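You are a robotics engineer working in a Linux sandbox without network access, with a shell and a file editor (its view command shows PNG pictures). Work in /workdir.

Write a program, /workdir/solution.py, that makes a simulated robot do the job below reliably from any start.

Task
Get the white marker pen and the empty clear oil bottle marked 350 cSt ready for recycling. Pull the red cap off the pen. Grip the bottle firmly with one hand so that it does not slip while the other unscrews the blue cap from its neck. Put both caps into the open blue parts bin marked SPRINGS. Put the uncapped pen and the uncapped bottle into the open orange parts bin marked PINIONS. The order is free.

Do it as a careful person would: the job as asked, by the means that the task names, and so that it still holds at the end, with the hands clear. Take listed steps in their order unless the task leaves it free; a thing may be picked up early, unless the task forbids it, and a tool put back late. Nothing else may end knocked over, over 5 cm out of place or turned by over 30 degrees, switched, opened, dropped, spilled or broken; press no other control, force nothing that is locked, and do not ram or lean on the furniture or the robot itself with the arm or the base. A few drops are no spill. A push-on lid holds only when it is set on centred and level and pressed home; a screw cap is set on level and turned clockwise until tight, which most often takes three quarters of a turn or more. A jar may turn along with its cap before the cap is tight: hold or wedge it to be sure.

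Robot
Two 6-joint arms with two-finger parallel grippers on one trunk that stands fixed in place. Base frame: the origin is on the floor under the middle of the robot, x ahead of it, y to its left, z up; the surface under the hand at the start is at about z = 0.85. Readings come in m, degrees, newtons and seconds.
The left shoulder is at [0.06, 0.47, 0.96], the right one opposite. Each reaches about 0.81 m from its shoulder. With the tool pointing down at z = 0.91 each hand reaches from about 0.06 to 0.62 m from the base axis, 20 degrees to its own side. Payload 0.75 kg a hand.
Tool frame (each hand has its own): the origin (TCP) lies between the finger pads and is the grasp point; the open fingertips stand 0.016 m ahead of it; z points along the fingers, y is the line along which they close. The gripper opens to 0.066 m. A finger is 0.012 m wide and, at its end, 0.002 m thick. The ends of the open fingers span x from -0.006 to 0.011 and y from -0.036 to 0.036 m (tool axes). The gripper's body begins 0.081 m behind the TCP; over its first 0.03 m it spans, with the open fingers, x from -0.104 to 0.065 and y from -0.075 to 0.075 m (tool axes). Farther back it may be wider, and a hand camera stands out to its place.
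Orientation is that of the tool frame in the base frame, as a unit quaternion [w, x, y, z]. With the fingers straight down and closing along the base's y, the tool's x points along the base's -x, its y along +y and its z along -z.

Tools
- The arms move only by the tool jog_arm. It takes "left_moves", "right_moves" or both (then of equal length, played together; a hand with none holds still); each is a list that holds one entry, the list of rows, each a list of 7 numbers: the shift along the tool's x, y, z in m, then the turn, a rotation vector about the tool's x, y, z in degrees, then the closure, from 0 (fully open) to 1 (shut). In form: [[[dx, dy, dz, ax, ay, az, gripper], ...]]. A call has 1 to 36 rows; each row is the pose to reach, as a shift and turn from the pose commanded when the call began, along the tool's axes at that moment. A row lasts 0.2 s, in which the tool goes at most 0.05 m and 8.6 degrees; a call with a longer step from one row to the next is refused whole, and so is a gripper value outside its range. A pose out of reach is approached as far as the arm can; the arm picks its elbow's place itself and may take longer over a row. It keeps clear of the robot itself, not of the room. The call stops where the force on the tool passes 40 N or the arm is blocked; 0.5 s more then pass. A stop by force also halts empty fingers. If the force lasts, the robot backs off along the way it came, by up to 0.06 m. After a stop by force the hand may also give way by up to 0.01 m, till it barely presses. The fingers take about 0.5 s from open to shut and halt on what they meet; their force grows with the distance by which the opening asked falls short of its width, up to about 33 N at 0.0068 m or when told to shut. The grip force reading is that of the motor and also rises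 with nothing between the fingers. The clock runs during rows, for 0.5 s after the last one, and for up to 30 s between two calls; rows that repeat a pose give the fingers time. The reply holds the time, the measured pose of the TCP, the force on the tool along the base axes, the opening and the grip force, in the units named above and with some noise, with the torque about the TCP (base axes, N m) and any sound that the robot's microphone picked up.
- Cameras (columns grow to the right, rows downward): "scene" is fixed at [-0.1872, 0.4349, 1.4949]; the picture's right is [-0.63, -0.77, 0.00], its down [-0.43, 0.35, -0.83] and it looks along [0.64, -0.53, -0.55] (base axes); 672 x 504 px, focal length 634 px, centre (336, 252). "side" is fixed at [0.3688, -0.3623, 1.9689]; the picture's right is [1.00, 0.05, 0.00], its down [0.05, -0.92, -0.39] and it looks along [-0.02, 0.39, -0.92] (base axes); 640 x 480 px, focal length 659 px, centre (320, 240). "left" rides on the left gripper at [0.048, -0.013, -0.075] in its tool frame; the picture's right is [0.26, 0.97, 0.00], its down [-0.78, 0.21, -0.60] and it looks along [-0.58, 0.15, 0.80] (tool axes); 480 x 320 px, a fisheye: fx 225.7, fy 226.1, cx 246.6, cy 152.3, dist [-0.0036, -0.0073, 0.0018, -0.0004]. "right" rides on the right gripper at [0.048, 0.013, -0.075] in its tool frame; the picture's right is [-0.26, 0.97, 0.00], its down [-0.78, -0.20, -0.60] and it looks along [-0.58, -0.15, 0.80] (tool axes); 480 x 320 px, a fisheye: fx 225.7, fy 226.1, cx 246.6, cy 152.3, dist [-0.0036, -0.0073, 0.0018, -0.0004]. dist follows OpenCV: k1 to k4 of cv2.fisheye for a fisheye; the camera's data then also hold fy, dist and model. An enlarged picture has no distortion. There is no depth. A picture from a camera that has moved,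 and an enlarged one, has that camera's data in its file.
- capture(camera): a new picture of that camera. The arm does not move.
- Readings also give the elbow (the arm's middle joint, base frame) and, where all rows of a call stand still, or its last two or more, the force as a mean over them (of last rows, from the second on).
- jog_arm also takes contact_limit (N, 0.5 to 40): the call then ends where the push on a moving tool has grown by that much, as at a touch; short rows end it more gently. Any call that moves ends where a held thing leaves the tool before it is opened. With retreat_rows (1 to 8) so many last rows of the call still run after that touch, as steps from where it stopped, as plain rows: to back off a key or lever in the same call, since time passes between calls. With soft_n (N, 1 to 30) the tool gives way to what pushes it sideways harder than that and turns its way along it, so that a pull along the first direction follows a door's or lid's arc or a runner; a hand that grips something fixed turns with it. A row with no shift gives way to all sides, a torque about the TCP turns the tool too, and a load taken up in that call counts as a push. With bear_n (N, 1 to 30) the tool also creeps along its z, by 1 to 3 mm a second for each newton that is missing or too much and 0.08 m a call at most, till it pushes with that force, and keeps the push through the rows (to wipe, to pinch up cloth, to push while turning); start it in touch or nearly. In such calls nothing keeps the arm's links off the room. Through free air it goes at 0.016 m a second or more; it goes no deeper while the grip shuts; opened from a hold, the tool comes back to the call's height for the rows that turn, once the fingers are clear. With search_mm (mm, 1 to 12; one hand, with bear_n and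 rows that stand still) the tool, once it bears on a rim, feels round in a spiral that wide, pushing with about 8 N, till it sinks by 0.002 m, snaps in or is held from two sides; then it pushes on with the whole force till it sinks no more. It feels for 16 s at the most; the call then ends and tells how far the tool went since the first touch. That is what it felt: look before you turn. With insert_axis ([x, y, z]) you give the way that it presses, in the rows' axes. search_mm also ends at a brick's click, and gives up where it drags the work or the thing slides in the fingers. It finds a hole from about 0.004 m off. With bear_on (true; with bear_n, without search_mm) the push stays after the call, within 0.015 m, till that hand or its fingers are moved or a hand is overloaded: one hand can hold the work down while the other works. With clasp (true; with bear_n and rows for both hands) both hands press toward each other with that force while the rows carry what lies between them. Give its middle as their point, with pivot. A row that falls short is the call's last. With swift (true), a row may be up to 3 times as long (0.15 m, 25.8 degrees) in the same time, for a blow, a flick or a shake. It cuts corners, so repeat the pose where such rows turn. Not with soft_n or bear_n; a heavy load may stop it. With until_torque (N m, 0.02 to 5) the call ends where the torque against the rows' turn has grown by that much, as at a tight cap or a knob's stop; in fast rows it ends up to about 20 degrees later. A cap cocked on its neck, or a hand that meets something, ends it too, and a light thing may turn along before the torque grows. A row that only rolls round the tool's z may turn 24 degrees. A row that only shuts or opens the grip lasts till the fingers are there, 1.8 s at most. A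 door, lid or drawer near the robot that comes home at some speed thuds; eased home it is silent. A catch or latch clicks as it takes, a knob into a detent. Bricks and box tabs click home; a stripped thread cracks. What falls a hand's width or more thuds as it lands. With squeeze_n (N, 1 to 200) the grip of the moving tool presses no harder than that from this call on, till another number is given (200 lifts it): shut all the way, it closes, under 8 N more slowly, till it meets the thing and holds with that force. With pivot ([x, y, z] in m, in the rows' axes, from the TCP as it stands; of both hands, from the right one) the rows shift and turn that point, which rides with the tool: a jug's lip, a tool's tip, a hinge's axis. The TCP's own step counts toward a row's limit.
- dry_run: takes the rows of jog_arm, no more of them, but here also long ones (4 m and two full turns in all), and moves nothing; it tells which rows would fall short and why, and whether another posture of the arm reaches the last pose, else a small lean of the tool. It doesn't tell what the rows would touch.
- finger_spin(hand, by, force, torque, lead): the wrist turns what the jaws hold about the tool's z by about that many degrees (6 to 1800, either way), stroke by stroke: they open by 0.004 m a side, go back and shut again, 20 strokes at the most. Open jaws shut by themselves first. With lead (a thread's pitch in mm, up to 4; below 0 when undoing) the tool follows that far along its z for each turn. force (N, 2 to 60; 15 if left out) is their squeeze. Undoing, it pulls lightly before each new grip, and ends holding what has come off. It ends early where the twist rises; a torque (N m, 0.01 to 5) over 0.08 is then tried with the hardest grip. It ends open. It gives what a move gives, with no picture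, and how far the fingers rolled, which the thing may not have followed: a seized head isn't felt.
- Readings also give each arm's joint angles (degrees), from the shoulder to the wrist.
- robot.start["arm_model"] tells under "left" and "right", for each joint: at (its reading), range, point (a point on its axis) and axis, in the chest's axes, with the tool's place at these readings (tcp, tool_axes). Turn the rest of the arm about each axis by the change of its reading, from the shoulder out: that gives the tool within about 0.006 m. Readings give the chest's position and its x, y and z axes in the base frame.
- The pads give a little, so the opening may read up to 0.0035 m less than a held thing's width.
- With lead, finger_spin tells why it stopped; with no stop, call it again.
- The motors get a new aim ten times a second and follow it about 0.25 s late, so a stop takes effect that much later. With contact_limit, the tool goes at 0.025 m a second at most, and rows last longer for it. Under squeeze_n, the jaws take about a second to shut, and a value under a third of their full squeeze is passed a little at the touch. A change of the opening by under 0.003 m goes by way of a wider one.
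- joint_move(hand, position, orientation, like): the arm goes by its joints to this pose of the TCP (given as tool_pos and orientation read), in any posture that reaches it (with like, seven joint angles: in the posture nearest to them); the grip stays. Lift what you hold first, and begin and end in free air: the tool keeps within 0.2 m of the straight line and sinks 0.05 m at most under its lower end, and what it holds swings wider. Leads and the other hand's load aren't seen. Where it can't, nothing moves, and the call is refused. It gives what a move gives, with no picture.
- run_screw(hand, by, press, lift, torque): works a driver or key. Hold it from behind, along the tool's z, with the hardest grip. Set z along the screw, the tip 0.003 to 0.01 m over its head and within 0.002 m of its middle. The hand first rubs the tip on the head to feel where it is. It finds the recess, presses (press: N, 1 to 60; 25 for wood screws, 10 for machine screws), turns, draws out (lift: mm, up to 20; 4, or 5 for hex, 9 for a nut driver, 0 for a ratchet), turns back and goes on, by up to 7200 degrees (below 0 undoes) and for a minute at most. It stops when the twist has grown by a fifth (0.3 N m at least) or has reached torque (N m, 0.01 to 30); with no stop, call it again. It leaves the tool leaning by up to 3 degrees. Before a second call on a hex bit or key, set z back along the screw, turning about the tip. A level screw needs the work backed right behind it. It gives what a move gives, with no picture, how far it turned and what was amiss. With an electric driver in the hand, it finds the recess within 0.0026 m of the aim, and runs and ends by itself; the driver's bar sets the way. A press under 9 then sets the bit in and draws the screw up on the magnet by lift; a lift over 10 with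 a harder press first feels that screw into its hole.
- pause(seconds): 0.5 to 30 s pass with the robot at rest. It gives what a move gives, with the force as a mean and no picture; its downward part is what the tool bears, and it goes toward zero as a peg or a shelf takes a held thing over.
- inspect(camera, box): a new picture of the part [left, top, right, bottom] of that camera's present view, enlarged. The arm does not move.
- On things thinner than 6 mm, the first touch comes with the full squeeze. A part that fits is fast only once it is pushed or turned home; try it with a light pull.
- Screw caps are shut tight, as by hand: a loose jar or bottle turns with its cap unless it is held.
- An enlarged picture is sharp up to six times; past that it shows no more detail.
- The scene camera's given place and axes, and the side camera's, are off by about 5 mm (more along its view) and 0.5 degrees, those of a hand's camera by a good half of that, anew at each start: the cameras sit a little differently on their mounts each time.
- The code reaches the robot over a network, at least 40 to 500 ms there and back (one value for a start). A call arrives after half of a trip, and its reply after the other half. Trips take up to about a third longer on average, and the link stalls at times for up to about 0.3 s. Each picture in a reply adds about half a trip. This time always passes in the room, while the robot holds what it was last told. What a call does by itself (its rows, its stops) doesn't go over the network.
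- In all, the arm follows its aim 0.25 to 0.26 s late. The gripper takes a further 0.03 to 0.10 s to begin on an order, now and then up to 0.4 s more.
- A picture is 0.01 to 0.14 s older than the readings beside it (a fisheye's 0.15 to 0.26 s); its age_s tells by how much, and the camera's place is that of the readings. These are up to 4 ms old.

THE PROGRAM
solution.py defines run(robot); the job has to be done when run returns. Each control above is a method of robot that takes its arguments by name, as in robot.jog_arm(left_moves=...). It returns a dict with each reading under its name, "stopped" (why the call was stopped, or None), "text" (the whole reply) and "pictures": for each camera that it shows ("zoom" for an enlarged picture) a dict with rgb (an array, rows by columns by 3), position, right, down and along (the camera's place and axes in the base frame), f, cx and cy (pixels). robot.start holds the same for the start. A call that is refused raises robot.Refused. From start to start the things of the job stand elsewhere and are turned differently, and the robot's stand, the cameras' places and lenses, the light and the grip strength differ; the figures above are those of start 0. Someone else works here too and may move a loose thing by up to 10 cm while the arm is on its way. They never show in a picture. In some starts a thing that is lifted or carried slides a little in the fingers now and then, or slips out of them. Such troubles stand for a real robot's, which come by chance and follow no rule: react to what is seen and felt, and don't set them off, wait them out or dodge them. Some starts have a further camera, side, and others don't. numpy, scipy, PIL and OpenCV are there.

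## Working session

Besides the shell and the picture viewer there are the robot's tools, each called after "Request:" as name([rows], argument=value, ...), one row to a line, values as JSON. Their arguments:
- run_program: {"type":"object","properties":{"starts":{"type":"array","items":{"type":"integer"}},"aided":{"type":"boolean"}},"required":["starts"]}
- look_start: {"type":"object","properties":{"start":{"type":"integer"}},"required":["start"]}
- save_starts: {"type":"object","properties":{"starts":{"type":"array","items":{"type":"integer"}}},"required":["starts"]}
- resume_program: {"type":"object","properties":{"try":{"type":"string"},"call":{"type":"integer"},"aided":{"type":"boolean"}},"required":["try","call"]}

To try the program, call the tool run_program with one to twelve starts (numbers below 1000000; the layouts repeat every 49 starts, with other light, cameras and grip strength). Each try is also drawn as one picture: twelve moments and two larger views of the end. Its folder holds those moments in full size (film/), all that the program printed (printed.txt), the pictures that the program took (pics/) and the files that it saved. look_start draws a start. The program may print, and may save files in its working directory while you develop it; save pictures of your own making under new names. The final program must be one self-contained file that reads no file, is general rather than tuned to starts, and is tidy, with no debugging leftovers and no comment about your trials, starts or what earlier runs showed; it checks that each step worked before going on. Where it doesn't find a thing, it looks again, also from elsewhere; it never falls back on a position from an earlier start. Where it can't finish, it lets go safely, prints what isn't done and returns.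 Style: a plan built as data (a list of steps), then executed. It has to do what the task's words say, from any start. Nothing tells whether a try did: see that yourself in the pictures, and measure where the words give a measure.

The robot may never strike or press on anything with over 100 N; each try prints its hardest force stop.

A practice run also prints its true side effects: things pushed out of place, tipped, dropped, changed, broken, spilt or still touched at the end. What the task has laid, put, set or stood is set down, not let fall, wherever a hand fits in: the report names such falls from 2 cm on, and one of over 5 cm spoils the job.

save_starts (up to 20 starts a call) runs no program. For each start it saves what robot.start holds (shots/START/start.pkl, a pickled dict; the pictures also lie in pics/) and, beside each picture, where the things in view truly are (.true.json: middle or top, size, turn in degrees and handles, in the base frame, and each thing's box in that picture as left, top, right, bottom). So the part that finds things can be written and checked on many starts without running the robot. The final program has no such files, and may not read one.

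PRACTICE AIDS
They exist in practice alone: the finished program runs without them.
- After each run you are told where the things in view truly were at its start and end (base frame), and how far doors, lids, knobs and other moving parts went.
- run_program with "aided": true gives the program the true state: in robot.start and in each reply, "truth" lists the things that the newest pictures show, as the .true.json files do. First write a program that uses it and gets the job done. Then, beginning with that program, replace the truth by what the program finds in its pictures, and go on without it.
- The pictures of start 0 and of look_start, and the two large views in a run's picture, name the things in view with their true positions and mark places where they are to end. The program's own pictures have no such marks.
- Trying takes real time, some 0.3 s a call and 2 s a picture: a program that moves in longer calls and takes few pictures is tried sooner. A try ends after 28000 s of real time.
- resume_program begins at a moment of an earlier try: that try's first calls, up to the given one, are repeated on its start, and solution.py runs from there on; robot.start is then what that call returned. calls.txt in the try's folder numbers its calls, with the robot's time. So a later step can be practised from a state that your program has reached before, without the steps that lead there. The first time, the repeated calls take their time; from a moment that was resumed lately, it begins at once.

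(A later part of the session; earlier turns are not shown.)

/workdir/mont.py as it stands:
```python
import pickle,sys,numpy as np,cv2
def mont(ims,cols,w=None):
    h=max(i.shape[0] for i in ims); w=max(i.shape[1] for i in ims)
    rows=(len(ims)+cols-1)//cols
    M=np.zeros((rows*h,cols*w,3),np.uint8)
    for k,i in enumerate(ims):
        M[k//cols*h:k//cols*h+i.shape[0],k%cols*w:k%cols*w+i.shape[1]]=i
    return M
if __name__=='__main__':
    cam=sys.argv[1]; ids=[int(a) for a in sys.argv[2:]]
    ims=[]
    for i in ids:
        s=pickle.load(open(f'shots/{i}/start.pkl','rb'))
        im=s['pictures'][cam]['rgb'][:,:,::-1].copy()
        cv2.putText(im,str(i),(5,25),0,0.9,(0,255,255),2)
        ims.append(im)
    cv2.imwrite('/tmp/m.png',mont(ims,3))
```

View /tmp/m1.png

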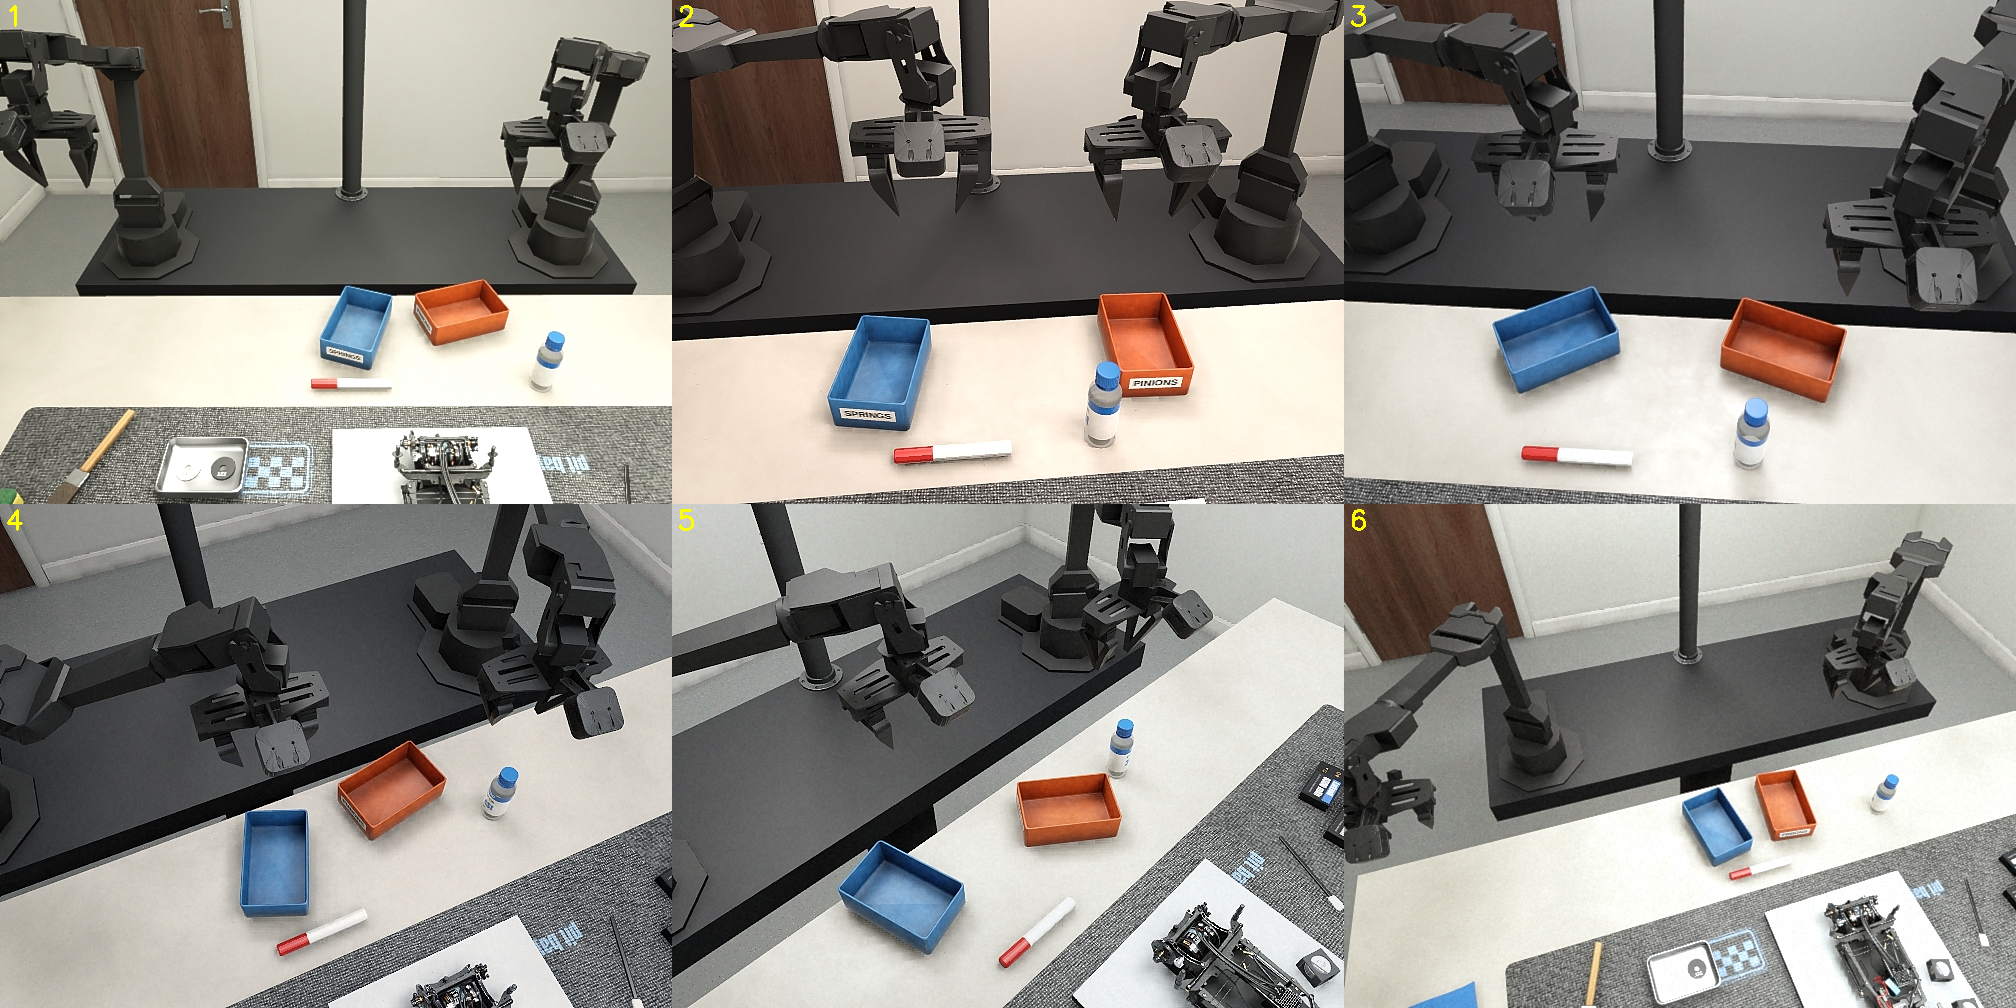

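View /tmp/m.png

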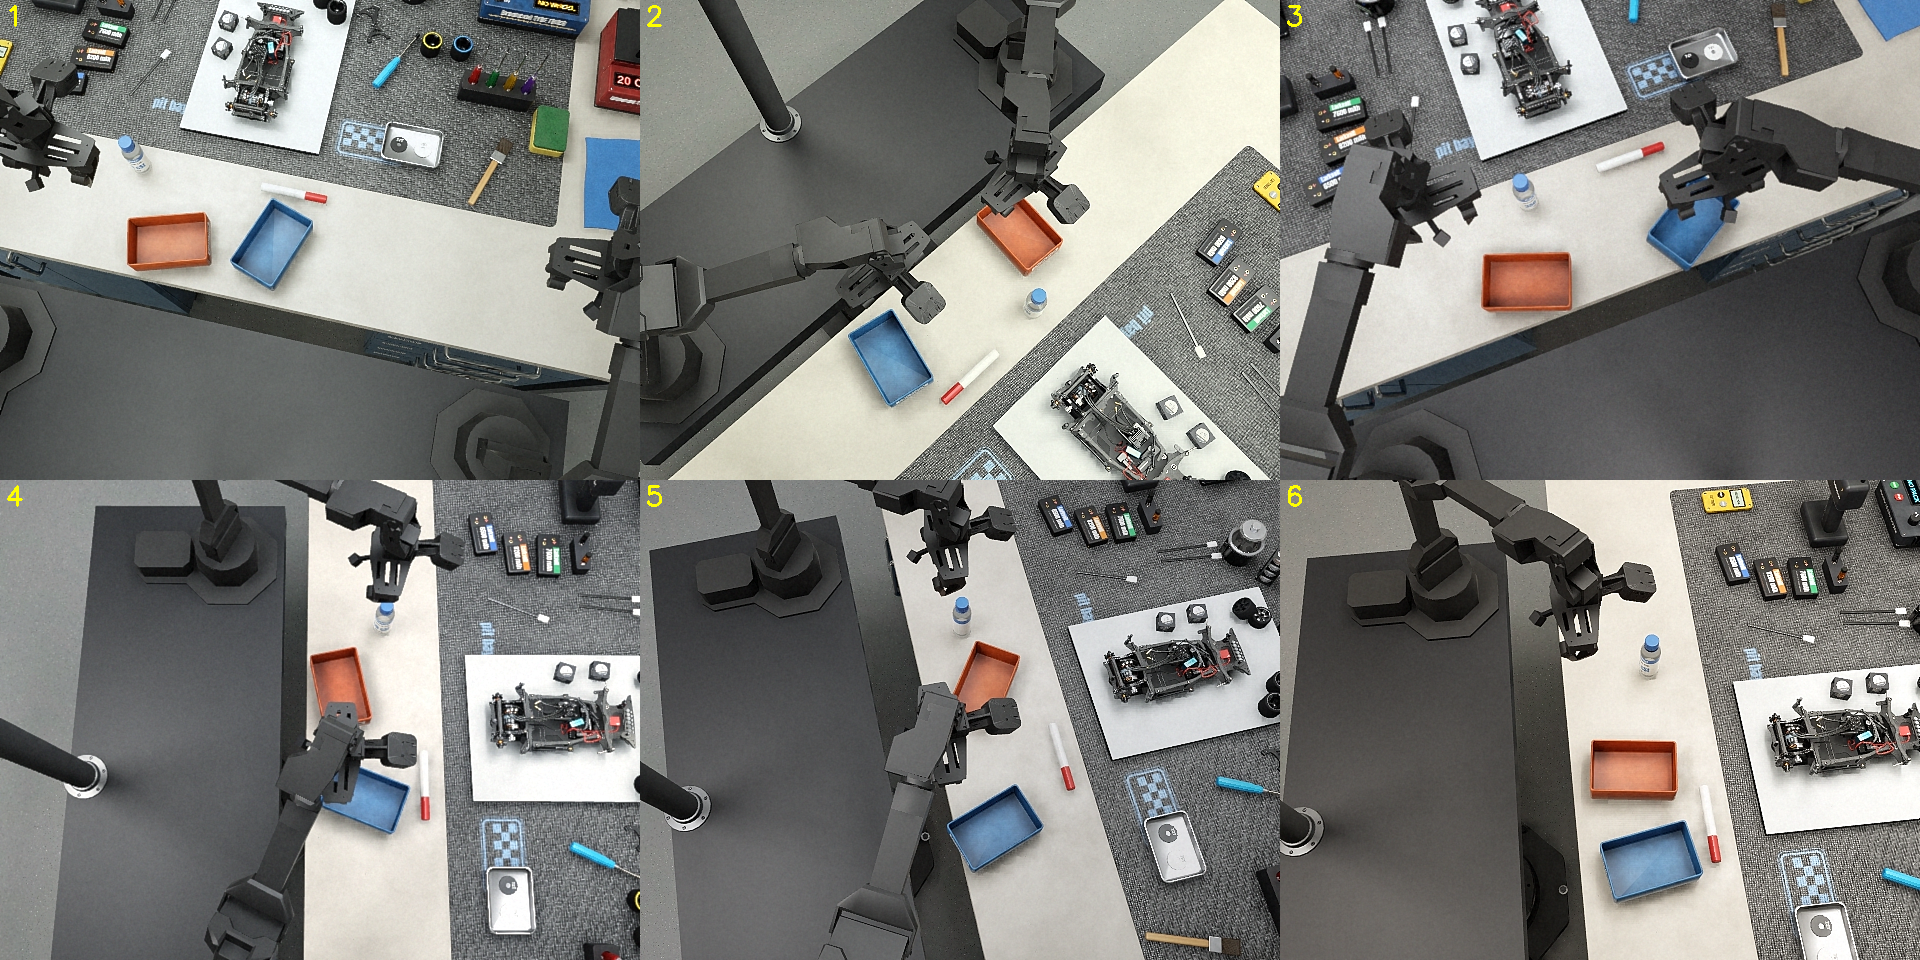

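```bash
cd /workdir; cat > chk.py <<'E'
import pickle,json,numpy as np,cv2
from mont import mont
def proj(p,P):
    d=np.atleast_2d(P)-p['position']; x,y,z=d@p['right'],d@p['down'],d@p['along']
    if p.get('model')=='fisheye':
        r=np.hypot(x,y); t=np.arctan2(r,z); k=p['dist']; td=t*(1+k[0]*t**2+k[1]*t**4+k[2]*t**6+k[3]*t**8)
        return np.c_[p['cx']+p['f']*td*x/r,p['cy']+p['fy']*td*y/r]
    return np.c_[p['cx']+p['f']*x/z,p['cy']+p['f']*y/z]
ims=[]
for i,c in [(2,'left'),(2,'right'),(3,'left'),(3,'right'),(7,'left'),(7,'right')]:
    s=pickle.load(open(f'shots/{i}/start.pkl','rb')); p=s['pictures'][c]
    im=cv2.resize(p['rgb'][:,:,::-1],None,fx=2,fy=2,interpolation=cv2.INTER_CUBIC)
    for t in json.load(open(f'shots/{i}/pics/000_{c}.true.json'))['things']:
        if t['name'] in('parts bin','marker cap','oil bottle cap','marker pen'):
            u=proj(p,t['centre'])[0]*2
            cv2.circle(im,(int(u[0]),int(u[1])),3,(0,255,0),-1)
            b=[2*v for v in t['box']]; cv2.rectangle(im,b[:2],b[2:],(255,0,255),1)
    ims.append(im)
cv2.imwrite('/tmp/m.png',mont(ims,2))
E
python3 chk.py
```

```text
Traceback (most recent call last):
  File "/workdir/chk.py", line 17, in <module>
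    b=[2*v for v in t['box']]; cv2.rectangle(im,b[:2],b[2:],(255,0,255),1)
                    ~^^^^^^^
KeyError: 'box'
```

View /tmp/m.png

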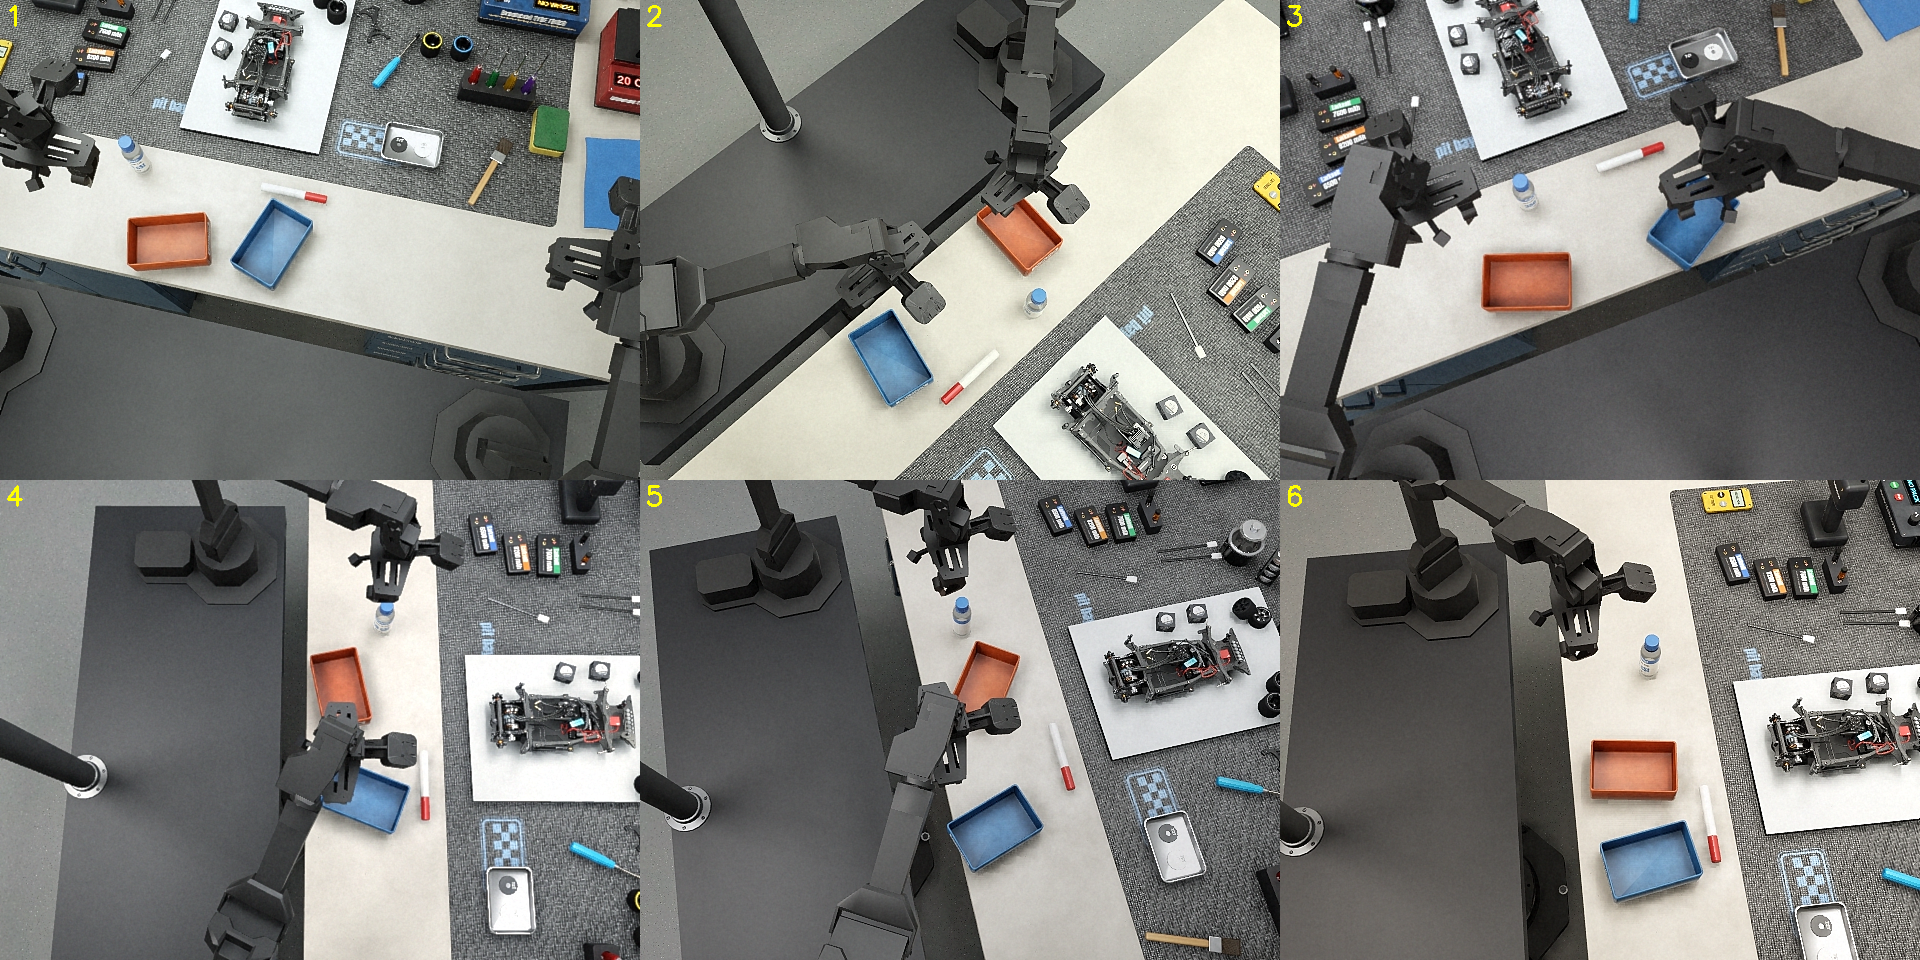

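```bash
cd /workdir; sed -i "s/if t\['name'\] in(/if 'box' in t and t['name'] in(/" chk.py; python3 chk.py; cat shots/2/pics/000_right.true.json | head -c 1500
```

```text
{"time_s": 0.0, "things": [{"name": "marker pen", "centre": [0.46, -0.059, 0.858], "size": [0.017, 0.017, 0.118], "yaw": 0.0, "tilt": 90, "foot_top_z": [0.848, 0.869], "box": [268, 143, 322, 163]}, {"name": "marker cap", "centre": [0.46, -0.112, 0.859], "size": [0.017, 0.017, 0.044], "yaw": 0.0, "tilt": 90, "foot_top_z": [0.848, 0.869], "box": [243, 154, 270, 168]}, {"name": "parts bin", "centre": [0.339, -0.152, 0.875], "size": [0.095, 0.15, 0.05], "yaw": 79.0, "tilt": 0, "foot_top_z": [0.85, 0.9], "box": [158, 46, 247, 160]}, {"name": "parts bin", "centre": [0.32, 0.192, 0.875], "size": [0.095, 0.15, 0.05], "yaw": 88.0, "tilt": 0, "foot_top_z": [0.85, 0.9], "box": [369, -18, 478, 118]}, {"name": "damper oil bottle", "centre": [0.447, 0.108, 0.905], "size": [0.037, 0.037, 0.11], "yaw": -47.0, "tilt": 0, "foot_top_z": [0.85, 0.96]}, {"name": "oil bottle cap", "centre": [0.447, 0.108, 0.955], "size": [0.026, 0.026, 0.016], "yaw": -47.0, "tilt": 0, "foot_top_z": [0.947, 0.963], "box": [398, 168, 414, 177]}, {"name": "rear axle", "centre": [0.599, 0.042, 0.904], "moves": "turns", "axis": [0.0, -1.0, 0.0], "pivot": [0.599, 0.096, 0.904], "now": 0.0, "shut_open": [0.0, 360.0], "box": [330, 206, 361, 227]}, {"name": "wheel hub", "centre": [0.599, 0.004, 0.904], "moves": "turns", "axis": [0.0, -1.0, 0.0], "pivot": [0.599, 0.007, 0.904], "now": 0.0, "shut_open": [0.0, 360.0], "box": [326, 213, 334, 224]}, {"name": "pinion gear", "centre": [0.621, 0.017, 0.907], "moves": "turns", "axi
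```

View /tmp/m.png

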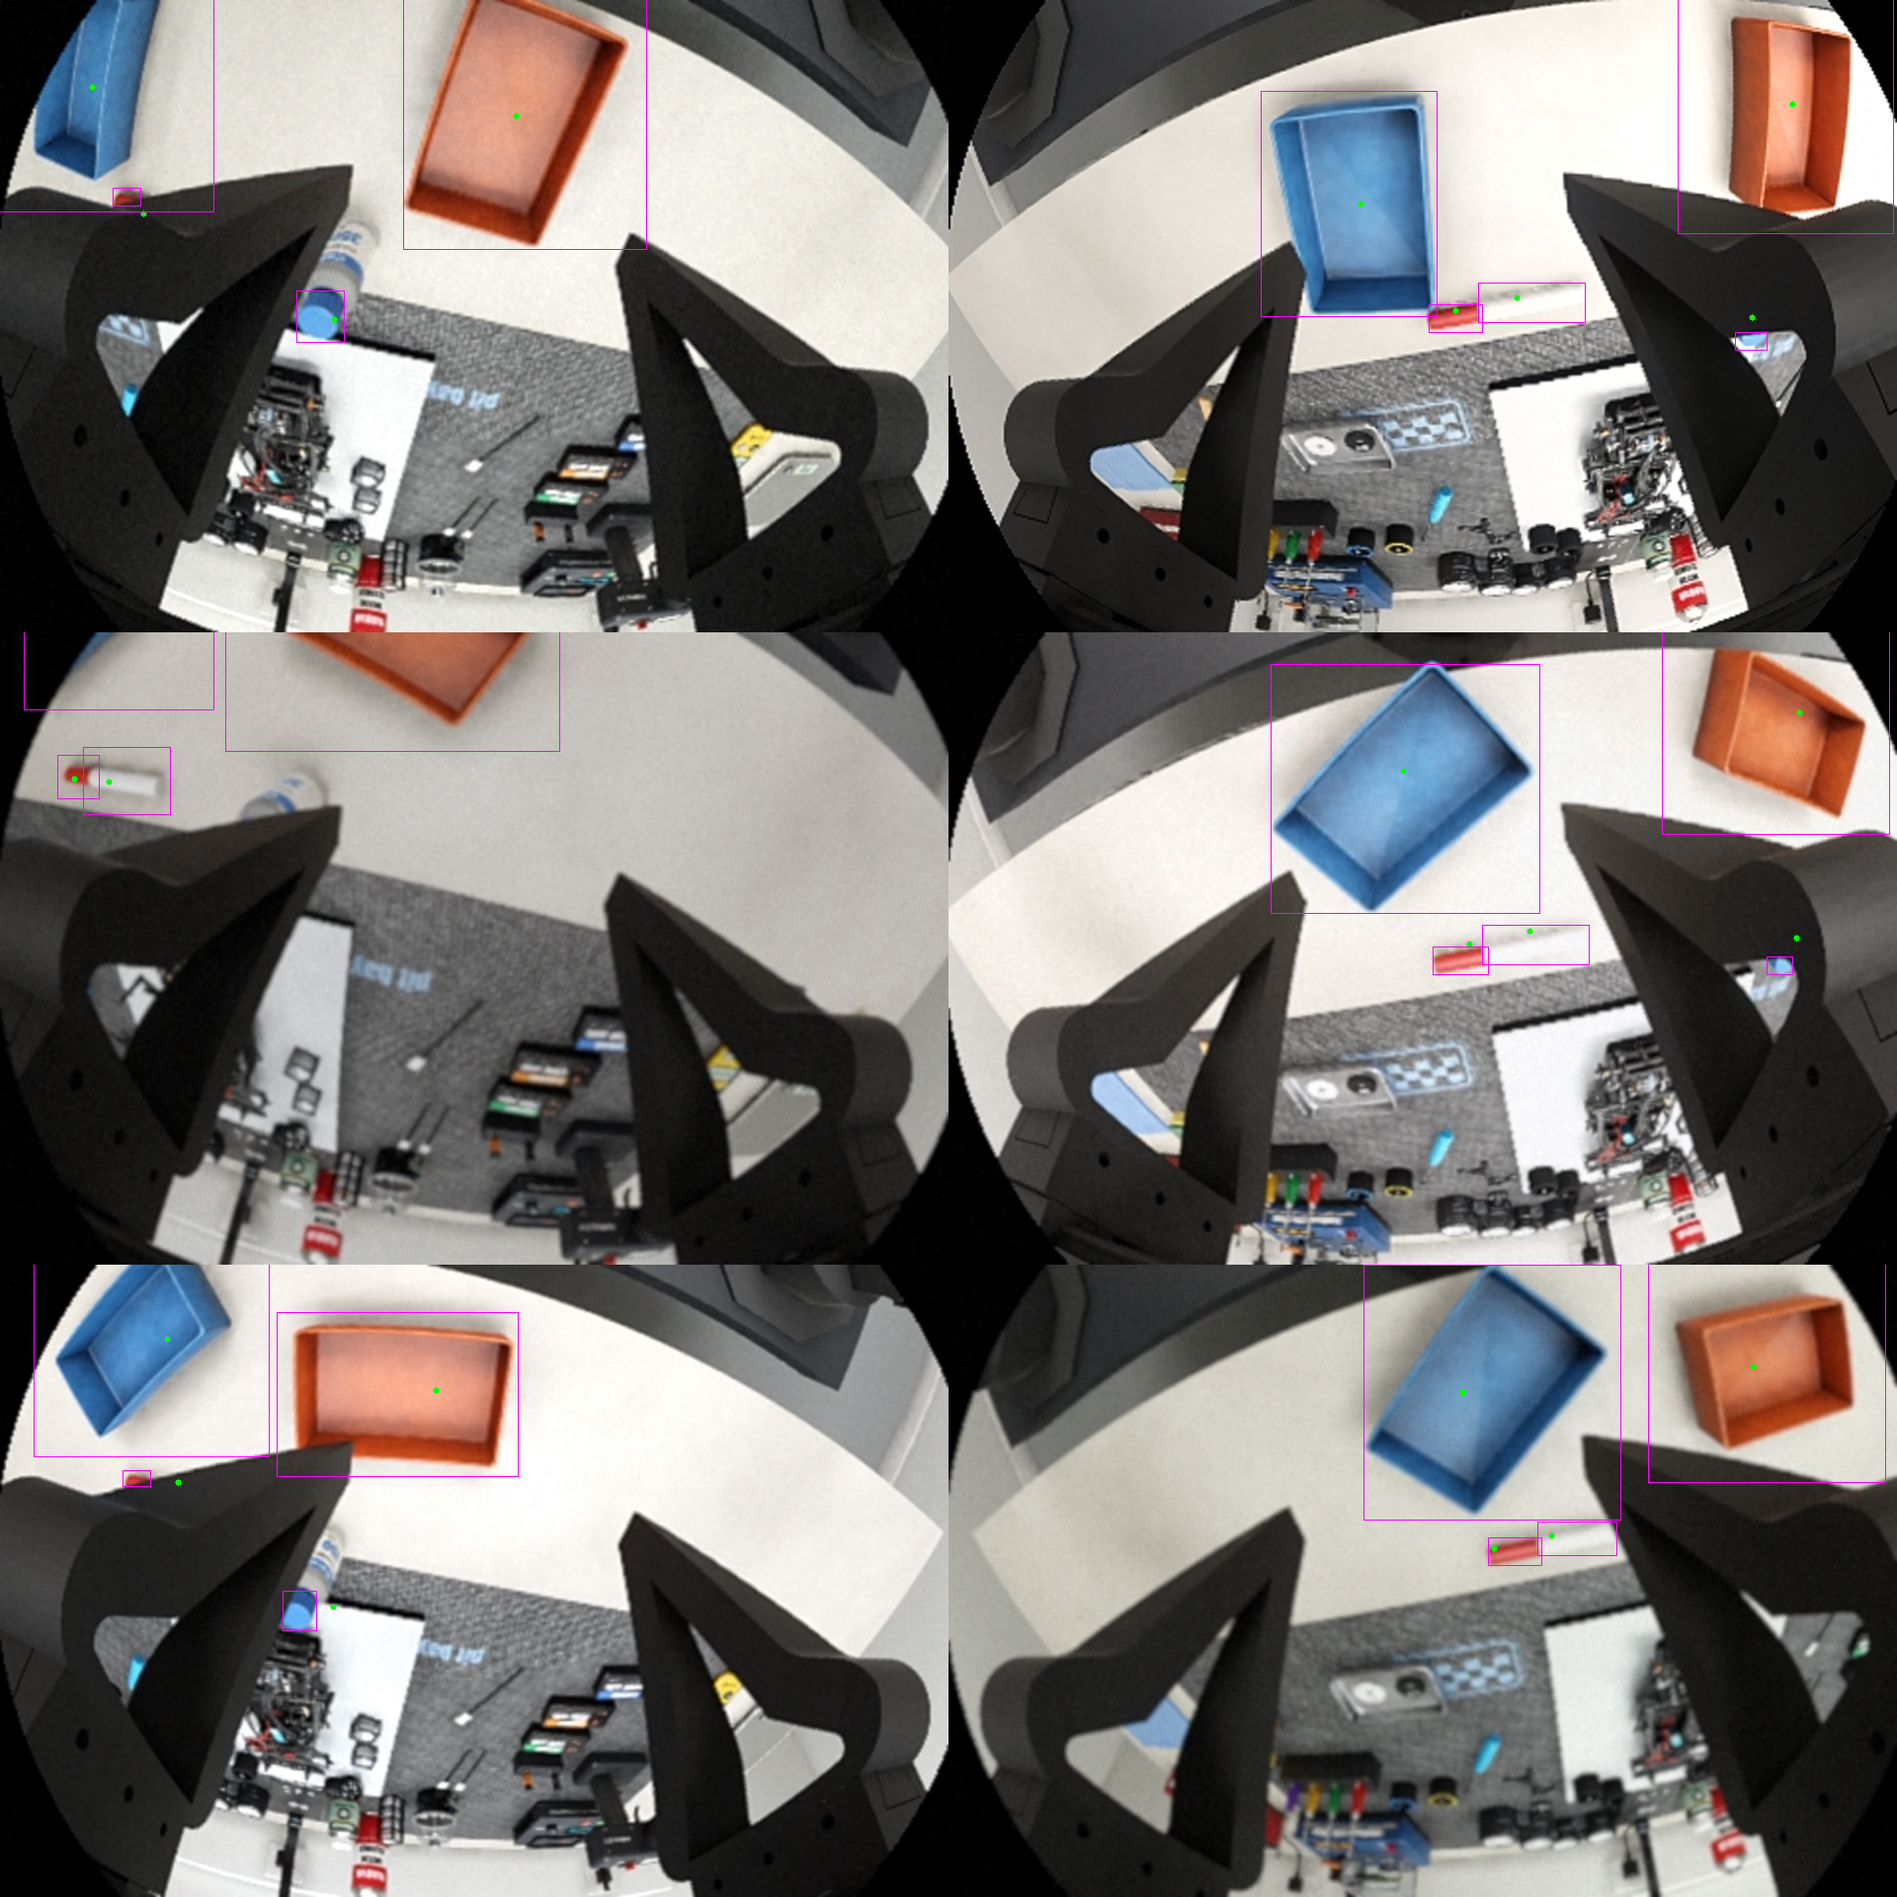

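```bash
mkdir -p /workdir/dev; cd /workdir; cat > dev/kin.py <<'E'
import numpy as np
from scipy.spatial.transform import Rotation as Rot
def unit(v): v=np.asarray(v,float); return v/np.linalg.norm(v)
def rv(v): return Rot.from_rotvec(v).as_matrix()
def logm(R): return Rot.from_matrix(R).as_rotvec()
def q2R(q): return Rot.from_quat([q[1],q[2],q[3],q[0]]).as_matrix()
def R2q(R):
    x,y,z,w=Rot.from_matrix(R).as_quat(); return [float(w),float(x),float(y),float(z)]
def frame(z,x):
    z=unit(z); x=np.asarray(x,float); x=unit(x-z*(x@z)); return np.c_[x,np.cross(z,x),z]
class Kin:
    def __init__(s,start,h):
        m=start['arm_model'][h]; s.at=np.array(m['at']); s.rng=np.array(m['range']); s.c=np.array(start['chest position'])
        s.pt=np.array(m['point'])+s.c; s.ax=np.array(m['axis']); s.tcp=np.array(m['tcp'])+s.c; s.R0=Rot.from_matrix(np.array(m['tool_axes']).T).as_matrix()
        s.js=[0,1,3,4,5,6]
    def fk(s,q,full=False):
        R=np.eye(3); t=np.zeros(3); P=[];A=[]
        for j in s.js:
            P.append(R@s.pt[j]+t); A.append(R@unit(s.ax[j]))
            Rj=rv(unit(s.ax[j])*np.radians(q[j]-s.at[j]))
            t=t+R@(s.pt[j]-Rj@s.pt[j]); R=R@Rj
        p=R@s.tcp+t; Rt=R@s.R0
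        return (p,Rt,np.array(P),np.array(A)) if full else (p,Rt)
    def ik(s,p,R,q0,it=60):
        q=np.array(q0,float)
        for _ in range(it):
            pp,RR,P,A=s.fk(q,True); e=np.r_[p-pp,0.2*logm(R@RR.T)]
            if np.linalg.norm(e)<1e-5: break
            J=np.r_[np.cross(A,pp-P).T,0.2*A.T]
            dq=np.linalg.solve(J.T@J+1e-5*np.eye(6),J.T@e); dq*=min(1,0.4/np.abs(dq).max())
            q[s.js]+=np.degrees(dq); q=np.clip(q,s.rng[:,0],s.rng[:,1])
        return q,np.linalg.norm(e)
E
cat > dev/exp.py <<'E'
import numpy as np,pickle
from kin import *
np.set_printoptions(precision=4,suppress=True,linewidth=160)
class X:
    def __init__(s,robot):
        s.r=robot; s.last=robot.start; s.grip={'left':0.,'right':0.}; s.log=[]
    def pose(s,h): return np.array(s.last[h+'_tool_pos']),q2R(s.last[h+'_orientation'])
    def call(s,name,**k):
        r=getattr(s.r,name)(**k)
        if 'left_tool_pos' in r: s.last=r
        s.log.append((name,k,r)); return r
    def go(s,h,p,R=None,g=None,step=0.04,hold=1,**k):
        p0,R0=s.pose(h); R=R0 if R is None else R
        d=R0.T@(np.array(p)-p0); w=np.degrees(logm(R0.T@R))
        n=int(max(1,np.ceil(np.linalg.norm(d)/step),np.ceil(np.linalg.norm(w)/8)))
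        if g is not None: s.grip[h]=g
        rows=[[*map(float,d*min(i,n)/n),*map(float,w*min(i,n)/n),s.grip[h]] for i in range(1,n+1+hold)]
        r=s.call('jog_arm',**{h+'_moves':[rows]},**k)
        p1,R1=s.pose(h)
        print('go',h,np.array(p),'err mm',(p1-p)*1000,'deg',np.degrees(logm(R1@R.T)),'t',r['clock'],r['stopped'],'F',r[h+'_ft_force'],'w',r[h+'_gripper_width'],'q',r[h+'_joint angles'])
        return r
    def save(s): pickle.dump(s.log,open('log.pkl','wb'))
DOWN=np.diag([-1.,1,-1])
E
cat > solution.py <<'E'
import sys; sys.path.insert(0,'/workdir/dev')
from exp import *
import os,time
def run(robot):
    print(os.getcwd(), [a for a in dir(robot) if not a.startswith('_')])
    x=X(robot)
    T={t['name']:t for t in robot.start['truth']} if isinstance(robot.start['truth'],list) else robot.start['truth']
    print(T)
    t0=time.time()
    r=x.go('left',[0.40,0.2,1.08],DOWN); print(r['text']); print(r.keys(), r['pictures'].keys(), time.time()-t0)
    x.go('left',[0.40,0.2,1.08],DOWN)
    x.go('left',[0.40,0.2,1.08],DOWN)
    r=x.call('capture',camera='left'); print(r['text'],r.keys())
    r=x.call('inspect',camera='left',box=[120,80,280,200]); print(r['text'],{k:(v if k!='rgb' else v.shape) for k,v in r['pictures']['zoom'].items()})
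    r=x.call('inspect',camera='scene',box=[200,400,360,504]); print(r['text'],{k:(v if k!='rgb' else v.shape) for k,v in r['pictures']['zoom'].items()})
    r=x.call('inspect',camera='scene',box=[370,350,500,460])
    r=x.call('inspect',camera='scene',box=[130,300,280,440])
    r=x.call('inspect',camera='scene',box=[160,80,340,230])
    r=x.call('dry_run',left_moves=[[[0,-0.6,0,0,0,0,0]]]); print(r)
    x.save()
E
```

```text
(no output)
```

Request:
run_program(starts=[2], aided=true)

```text
start 2: the program ran to its end; ended at 4 s after 10 calls; force stops 0; side effects: none; picture: runs/004_start2/film.png
truly, at the start (base frame, m): marker pen middle [0.46, -0.059, 0.858], turned 0.0 degrees; marker cap middle [0.46, -0.112, 0.859], turned 0.0 degrees; parts bin middle [0.339, -0.152, 0.875], turned 79.0 degrees; parts bin middle [0.32, 0.192, 0.875], turned 88.0 degrees; damper oil bottle middle [0.447, 0.108, 0.905], turned -47.0 degrees; oil bottle cap middle [0.447, 0.108, 0.955], turned -47.0 degrees; rear axle middle [0.599, 0.042, 0.904], turned to 0.0 degrees (shut 0.0, open 360.0); wheel hub middle [0.599, 0.004, 0.904], turned to 0.0 degrees (shut 0.0, open 360.0); pinion gear middle [0.621, 0.017, 0.907], turned to -0.0 degrees (shut 0.0, open 360.0); spur gear middle [0.61, -0.254, 0.859], turned -90.0 degrees; plus battery lead middle [0.703, 0.078, 0.914]; minus battery lead middle [0.701, 0.069, 0.903]; car stand middle [0.69, 0.056, 0.877], turned -90.0 degrees; model car chassis middle [0.723, 0.05, 0.918], turned -90.0 degrees; parts tray middle [0.61, -0.28, 0.863], turned -90.0 degrees; cleaning swab middle [0.665, 0.302, 0.855], turned -22.0 degrees
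truly, at the end (base frame, m): marker pen middle [0.46, -0.059, 0.858], turned 0.0 degrees; marker cap middle [0.46, -0.112, 0.859], turned 0.0 degrees; parts bin middle [0.339, -0.152, 0.875], turned 79.0 degrees; parts bin middle [0.32, 0.192, 0.875], turned 88.0 degrees; damper oil bottle middle [0.447, 0.108, 0.905], turned -47.0 degrees; oil bottle cap middle [0.447, 0.108, 0.955], turned -47.0 degrees; rear axle middle [0.599, 0.042, 0.904], turned to 0.0 degrees (shut 0.0, open 360.0); wheel hub middle [0.599, 0.004, 0.904], turned to 0.0 degrees (shut 0.0, open 360.0); pinion gear middle [0.621, 0.017, 0.907], turned to -0.0 degrees (shut 0.0, open 360.0); plus battery lead middle [0.703, 0.078, 0.914]; cleaning swab middle [0.665, 0.302, 0.855], turned -22.0 degrees; minus battery lead middle [0.701, 0.069, 0.903]; model car chassis middle [0.723, 0.05, 0.918], turned -90.0 degrees; car stand middle [0.69, 0.056, 0.877], turned -90.0 degrees; gear grease lid middle [0.742, 0.156, 0.884], turned -87.0 degrees; battery pack middle [0.6, 0.47, 0.862], turned -83.0 degrees
truly, parts that move: rear axle turns from 0 (shut) to 360 (open) degrees: 0 at the start, 0 to 0 on the way, 0 at the end; wheel hub turns from 0 (shut) to 360 (open) degrees: 0 at the start, 0 to 0 on the way, 0 at the end; pinion gear turns from 0 (shut) to 360 (open) degrees: -0 at the start, -0 to -0 on the way, -0 at the end
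om here)', 'truth': [{'name': 'marker pen', 'centre': [0.46, -0.059, 0.858], 'size': [0.017, 0.017, 0.118], 'yaw': 0.0, 'tilt': 90, 'foot_top_z': [0.848, 0.869]}, {'name': 'marker cap', 'centre': [0.46, -0.112, 0.859], 'size': [0.017, 0.017, 0.044], 'yaw': 0.0, 'tilt': 90, 'foot_top_z': [0.848, 0.869]}, {'name': 'parts bin', 'centre': [0.339, -0.152, 0.875], 'size': [0.095, 0.15, 0.05], 'yaw': 79.0, 'tilt': 0, 'foot_top_z': [0.85, 0.9]}, {'name': 'parts bin', 'centre': [0.32, 0.192, 0.875], 'size': [0.095, 0.15, 0.05], 'yaw': 88.0, 'tilt': 0, 'foot_top_z': [0.85, 0.9]}, {'name': 'damper oil bottle', 'centre': [0.447, 0.108, 0.905], 'size': [0.037, 0.037, 0.11], 'yaw': -47.0, 'tilt': 0, 'foot_top_z': [0.85, 0.96]}, {'name': 'oil bottle cap', 'centre': [0.447, 0.108, 0.955], 'size': [0.026, 0.026, 0.016], 'yaw': -47.0, 'tilt': 0, 'foot_top_z': [0.947, 0.963]}, {'name': 'rear axle', 'centre': [0.599, 0.042, 0.904], 'moves': 'turns', 'axis': [0.0, -1.0, 0.0], 'pivot': [0.599, 0.096, 0.904], 'now': 0.0, 'shut_open': [0.0, 360.0]}, {'name': 'wheel hub', 'centre': [0.599, 0.004, 0.904], 'moves': 'turns', 'axis': [0.0, -1.0, 0.0], 'pivot': [0.599, 0.007, 0.904], 'now': 0.0, 'shut_open': [0.0, 360.0]}, {'name': 'pinion gear', 'centre': [0.621, 0.017, 0.907], 'moves': 'turns', 'axis': [0.0, -1.0, 0.0], 'pivot': [0.621, 0.016, 0.907], 'now': -0.0, 'shut_open': [0.0, 360.0]}, {'name': 'plus battery lead', 'centre': [0.703, 0.078, 0.914], 'corners': [[0.729, 0.074, 0.907], [0.678, 0.088, 0.915], [0.678, 0.088, 0.915], [0.729, 0.074, 0.907]], 'top_z': 0.916}, {'name': 'cleaning swab', 'centre': [0.665, 0.302, 0.855], 'size': [0.133, 0.014, 0.004], 'yaw': -22.0, 'tilt': 0, 'foot_top_z': [0.853, 0.857]}, {'name': 'minus battery lead', 'centre': [0.701, 0.069, 0.903], 'corners': [[0.721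, 0.072, 0.907], [0.685, 0.076, 0.892], [0.686, 0.072, 0.892], [0.721, 0.072, 0.907]], 'top_z': 0.912}, {'name': 'model car chassis', 'centre': [0.723, 0.05, 0.918], 'size': [0.138, 0.277, 0.071], 'yaw': -90.0, 'tilt': 0, 'foot_top_z': [0.883, 0.953]}, {'name': 'car stand', 'centre': [0.69, 0.056, 0.877], 'size': [0.075, 0.186, 0.02], 'yaw': -90.0, 'tilt': 0, 'foot_top_z': [0.867, 0.887]}, {'name': 'gear grease lid', 'centre': [0.742, 0.156, 0.884], 'size': [0.026, 0.026, 0.007], 'yaw': -87.0, 'tilt': 0, 'foot_top_z': [0.881, 0.888]}, {'name': 'battery pack', 'centre': [0.6, 0.47, 0.862], 'size': [0.093, 0.047, 0.018], 'yaw': -83.0, 'tilt': 0, 'foot_top_z': [0.853, 0.871]}], 'pictures': {}}
```

```bash
cd /workdir; ls -R runs/004_start2 | head -60; cut -c1-700 runs/004_start2/printed.txt; cat runs/004_start2/calls.txt | cut -c1-200
```

```text
runs/004_start2:
calls.txt
film
film.png
log.pkl
pics
printed.txt
solution.py

runs/004_start2/film:
00_0s.png
01_0s.png
02_0s.png
03_0s.png
04_0s.png
05_0s.png
06_4s.png
07_4s.png
08_4s.png
09_4s.png
10_4s.png
11_4s.png

runs/004_start2/pics:
000_left.json
000_left.png
000_right.json
000_right.png
000_scene.json
000_scene.png
000_side.json
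000_side.png
004_left.json
004_left.png
005_zoom.json
005_zoom.png
006_zoom.json
006_zoom.png
007_zoom.json
007_zoom.png
008_zoom.json
008_zoom.png
009_zoom.json
009_zoom.png
/workdir/runs/004_start2 ['Refused', 'start']
{'marker pen': {'name': 'marker pen', 'centre': [0.46, -0.059, 0.858], 'size': [0.017, 0.017, 0.118], 'yaw': 0.0, 'tilt': 90, 'foot_top_z': [0.848, 0.869]}, 'marker cap': {'name': 'marker cap', 'centre': [0.46, -0.112, 0.859], 'size': [0.017, 0.017, 0.044], 'yaw': 0.0, 'tilt': 90, 'foot_top_z': [0.848, 0.869]}, 'parts bin': {'name': 'parts bin', 'centre': [0.32, 0.192, 0.875], 'size': [0.095, 0.15, 0.05], 'yaw': 88.0, 'tilt': 0, 'foot_top_z': [0.85, 0.9]}, 'damper oil bottle': {'name': 'damper oil bottle', 'centre': [0.447, 0.108, 0.905], 'size': [0.037, 0.037, 0.11], 'yaw': -47.0, 'tilt': 0, 'foot_top_z': [0.85, 0.96]}, 'oil bottle cap': {'name': 'oil bottle cap', 'centre': [0.447, 0.108, 0
go left [0.4  0.2  1.08] err mm [-1.1  2.5  0.8] deg [0.     0.1146 0.    ] t 1.4 None F [-15.2, 11.8, -11.1] w 0.066 q [38.2, 15.1, 0.0, 66.0, 0.1, 99.0, 38.2]
clock: 1.4
left_tool_pos: [0.3989, 0.2025, 1.0808]
left_orientation: [-0.001, 0.0, 1.0, 0.0]
left_ft_force: [-15.2, 11.8, -11.1]
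left_ft_torque: [-0.15, -0.36, 0.05]
left_gripper_width: 0.066
left_grasp_force: 0.1
left_joint angles: [38.2, 15.1, 0.0, 66.0, 0.1, 99.0, 38.2]
left_elbow: [0.1662, 0.386, 1.2339]
right_tool_pos: [0.2786, -0.0811, 1.0856]
right_orientation: [-0.004, -0.001, 1.0, -0.006]
right_ft_force: [-4.2, -7.4, -6.1]
right_ft_torque: [0.32, -0.1, 0.01]
right_gripper_width: 0.066
right_grasp_force: 0.1
right_joint angles: [60.7, 19.3, 0.0, 58.8, 0.0, 102.7, 60.5]
right_elbow: [0.1361, -0.3351, 1.2231]
left joints allow a turn about the tool's z of: [210.0, -130.0]
chest position: [0.0001, -0.0, 0.9601]
chest axes: [[1.0, 0.0, 0.0], [0.0, 1.0, 0.0], [0.0, 0.0, 1.0]]
dict_keys(['stopped', 'text', 'clock', 'left_tool_pos', 'left_orientation', 'left_ft_force', 'left_ft_torque', 'left_gripper_width', 'left_grasp_force', 'left_joint angles', 'left_elbow', 'right_tool_pos', 'right_orientation', 'right_ft_force', 'right_ft_torque', 'right_gripper_width', 'right_grasp_force', 'right_joint angles', 'right_elbow', "left joints allow a turn about the tool's z of", 'chest position', 'chest axes', 'truth', 'pictures']) dict_keys([]) 1.7109675407409668
go left [0.4  0.2  1.08] err mm [0.  1.3 0.6] deg [-0.1146  0.      0.    ] t 2.3 None F [-14.2, 12.9, -9.6] w 0.066 q [38.3, 15.3, 0.0, 65.7, 0.1, 99.0, 38.2]
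go left [0.4  0.2  1.08] err mm [ 0.6 -0.5  0.1] deg [-0.1146 -0.1146  0.    ] t 3.3 None F [-14.3, 12.7, -10.5] w 0.066 q [38.4, 15.7, 0.0, 65.3, 0.1, 99.0, 38.4]
taken dict_keys(['stopped', 'text', 'taken', 'truth', 'pictures'])
2.62 times; it has an f, cx and cy of its own {'position': array([0.3518, 0.187 , 1.155 ]), 'right': array([-0.2552,  0.9668, -0.0017]), 'down': array([0.775 , 0.2055, 0.5976]), 'along': array([ 0.5781,  0.1513, -0.8018]), 'f': 591.7, 'cx': 388.5, 'cy': 279.3, 'age_s': 0.194, 'rgb': (480, 480, 3)}
4.20 times; it has an f, cx and cy of its own {'position': array([ 0.902 , -0.0477,  1.4555]), 'right': array([0.0933, 0.9956, 0.    ]), 'down': array([ 0.5866, -0.0549, -0.808 ]), 'along': array([-0.8045,  0.0754, -0.5891]), 'f': 2588.6, 'cx': 571.2, 'cy': -554.4, 'age_s': 0.094, 'rgb': (504, 672, 3)}
{'stopped': None, 'text': 'left hand would fall short: row 1 (row 1: the arm is stretched; short by 0.49 m and 0.0 degrees; no clear posture reaches the last pose from here)', 'left hand would fall short': 'row 1 (row 1: the arm is stretched; short by 0.49 m and 0.0 degrees; no clear posture reaches the last pose from here)', 'truth': [{'name': 'marker pen', 'centre': [0.46, -0.059, 0.858], 'size': [0.017, 0.017, 0.118], 'yaw': 0.0, 'tilt': 90, 'foot_top_z': [0.848, 0.869]}, {'name': 'marker cap', 'centre': [0.46, -0.112, 0.859], 'size': [0.017, 0.017, 0.044], 'yaw': 0.0, 'tilt': 90, 'foot_top_z': [0.848, 0.869]}, {'name': 'parts bin', 'centre': [0.339, -0.152, 0.875], 'size': [0.095, 0.15, 
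1 1.4 s jog_arm
2 2.3 s jog_arm
3 3.3 s jog_arm
4 3.4 s capture
5 3.4 s inspect
6 3.5 s inspect
7 3.6 s inspect
8 3.7 s inspect
9 3.8 s inspect
10 3.9 s dry_run
```

```bash
cd /workdir; cat > m.py <<'E'
import sys,cv2,os
from mont import mont
cols=int(sys.argv[1]); ims=[]
for f in sys.argv[2:]:
    im=cv2.imread(f); cv2.putText(im,os.path.basename(f)[:-4],(5,20),0,0.6,(0,255,255),2); ims.append(im)
cv2.imwrite('/tmp/m.png',mont(ims,cols))
E
python3 m.py 3 runs/004_start2/pics/00[4-9]*.png
```

```text
(no output)
```

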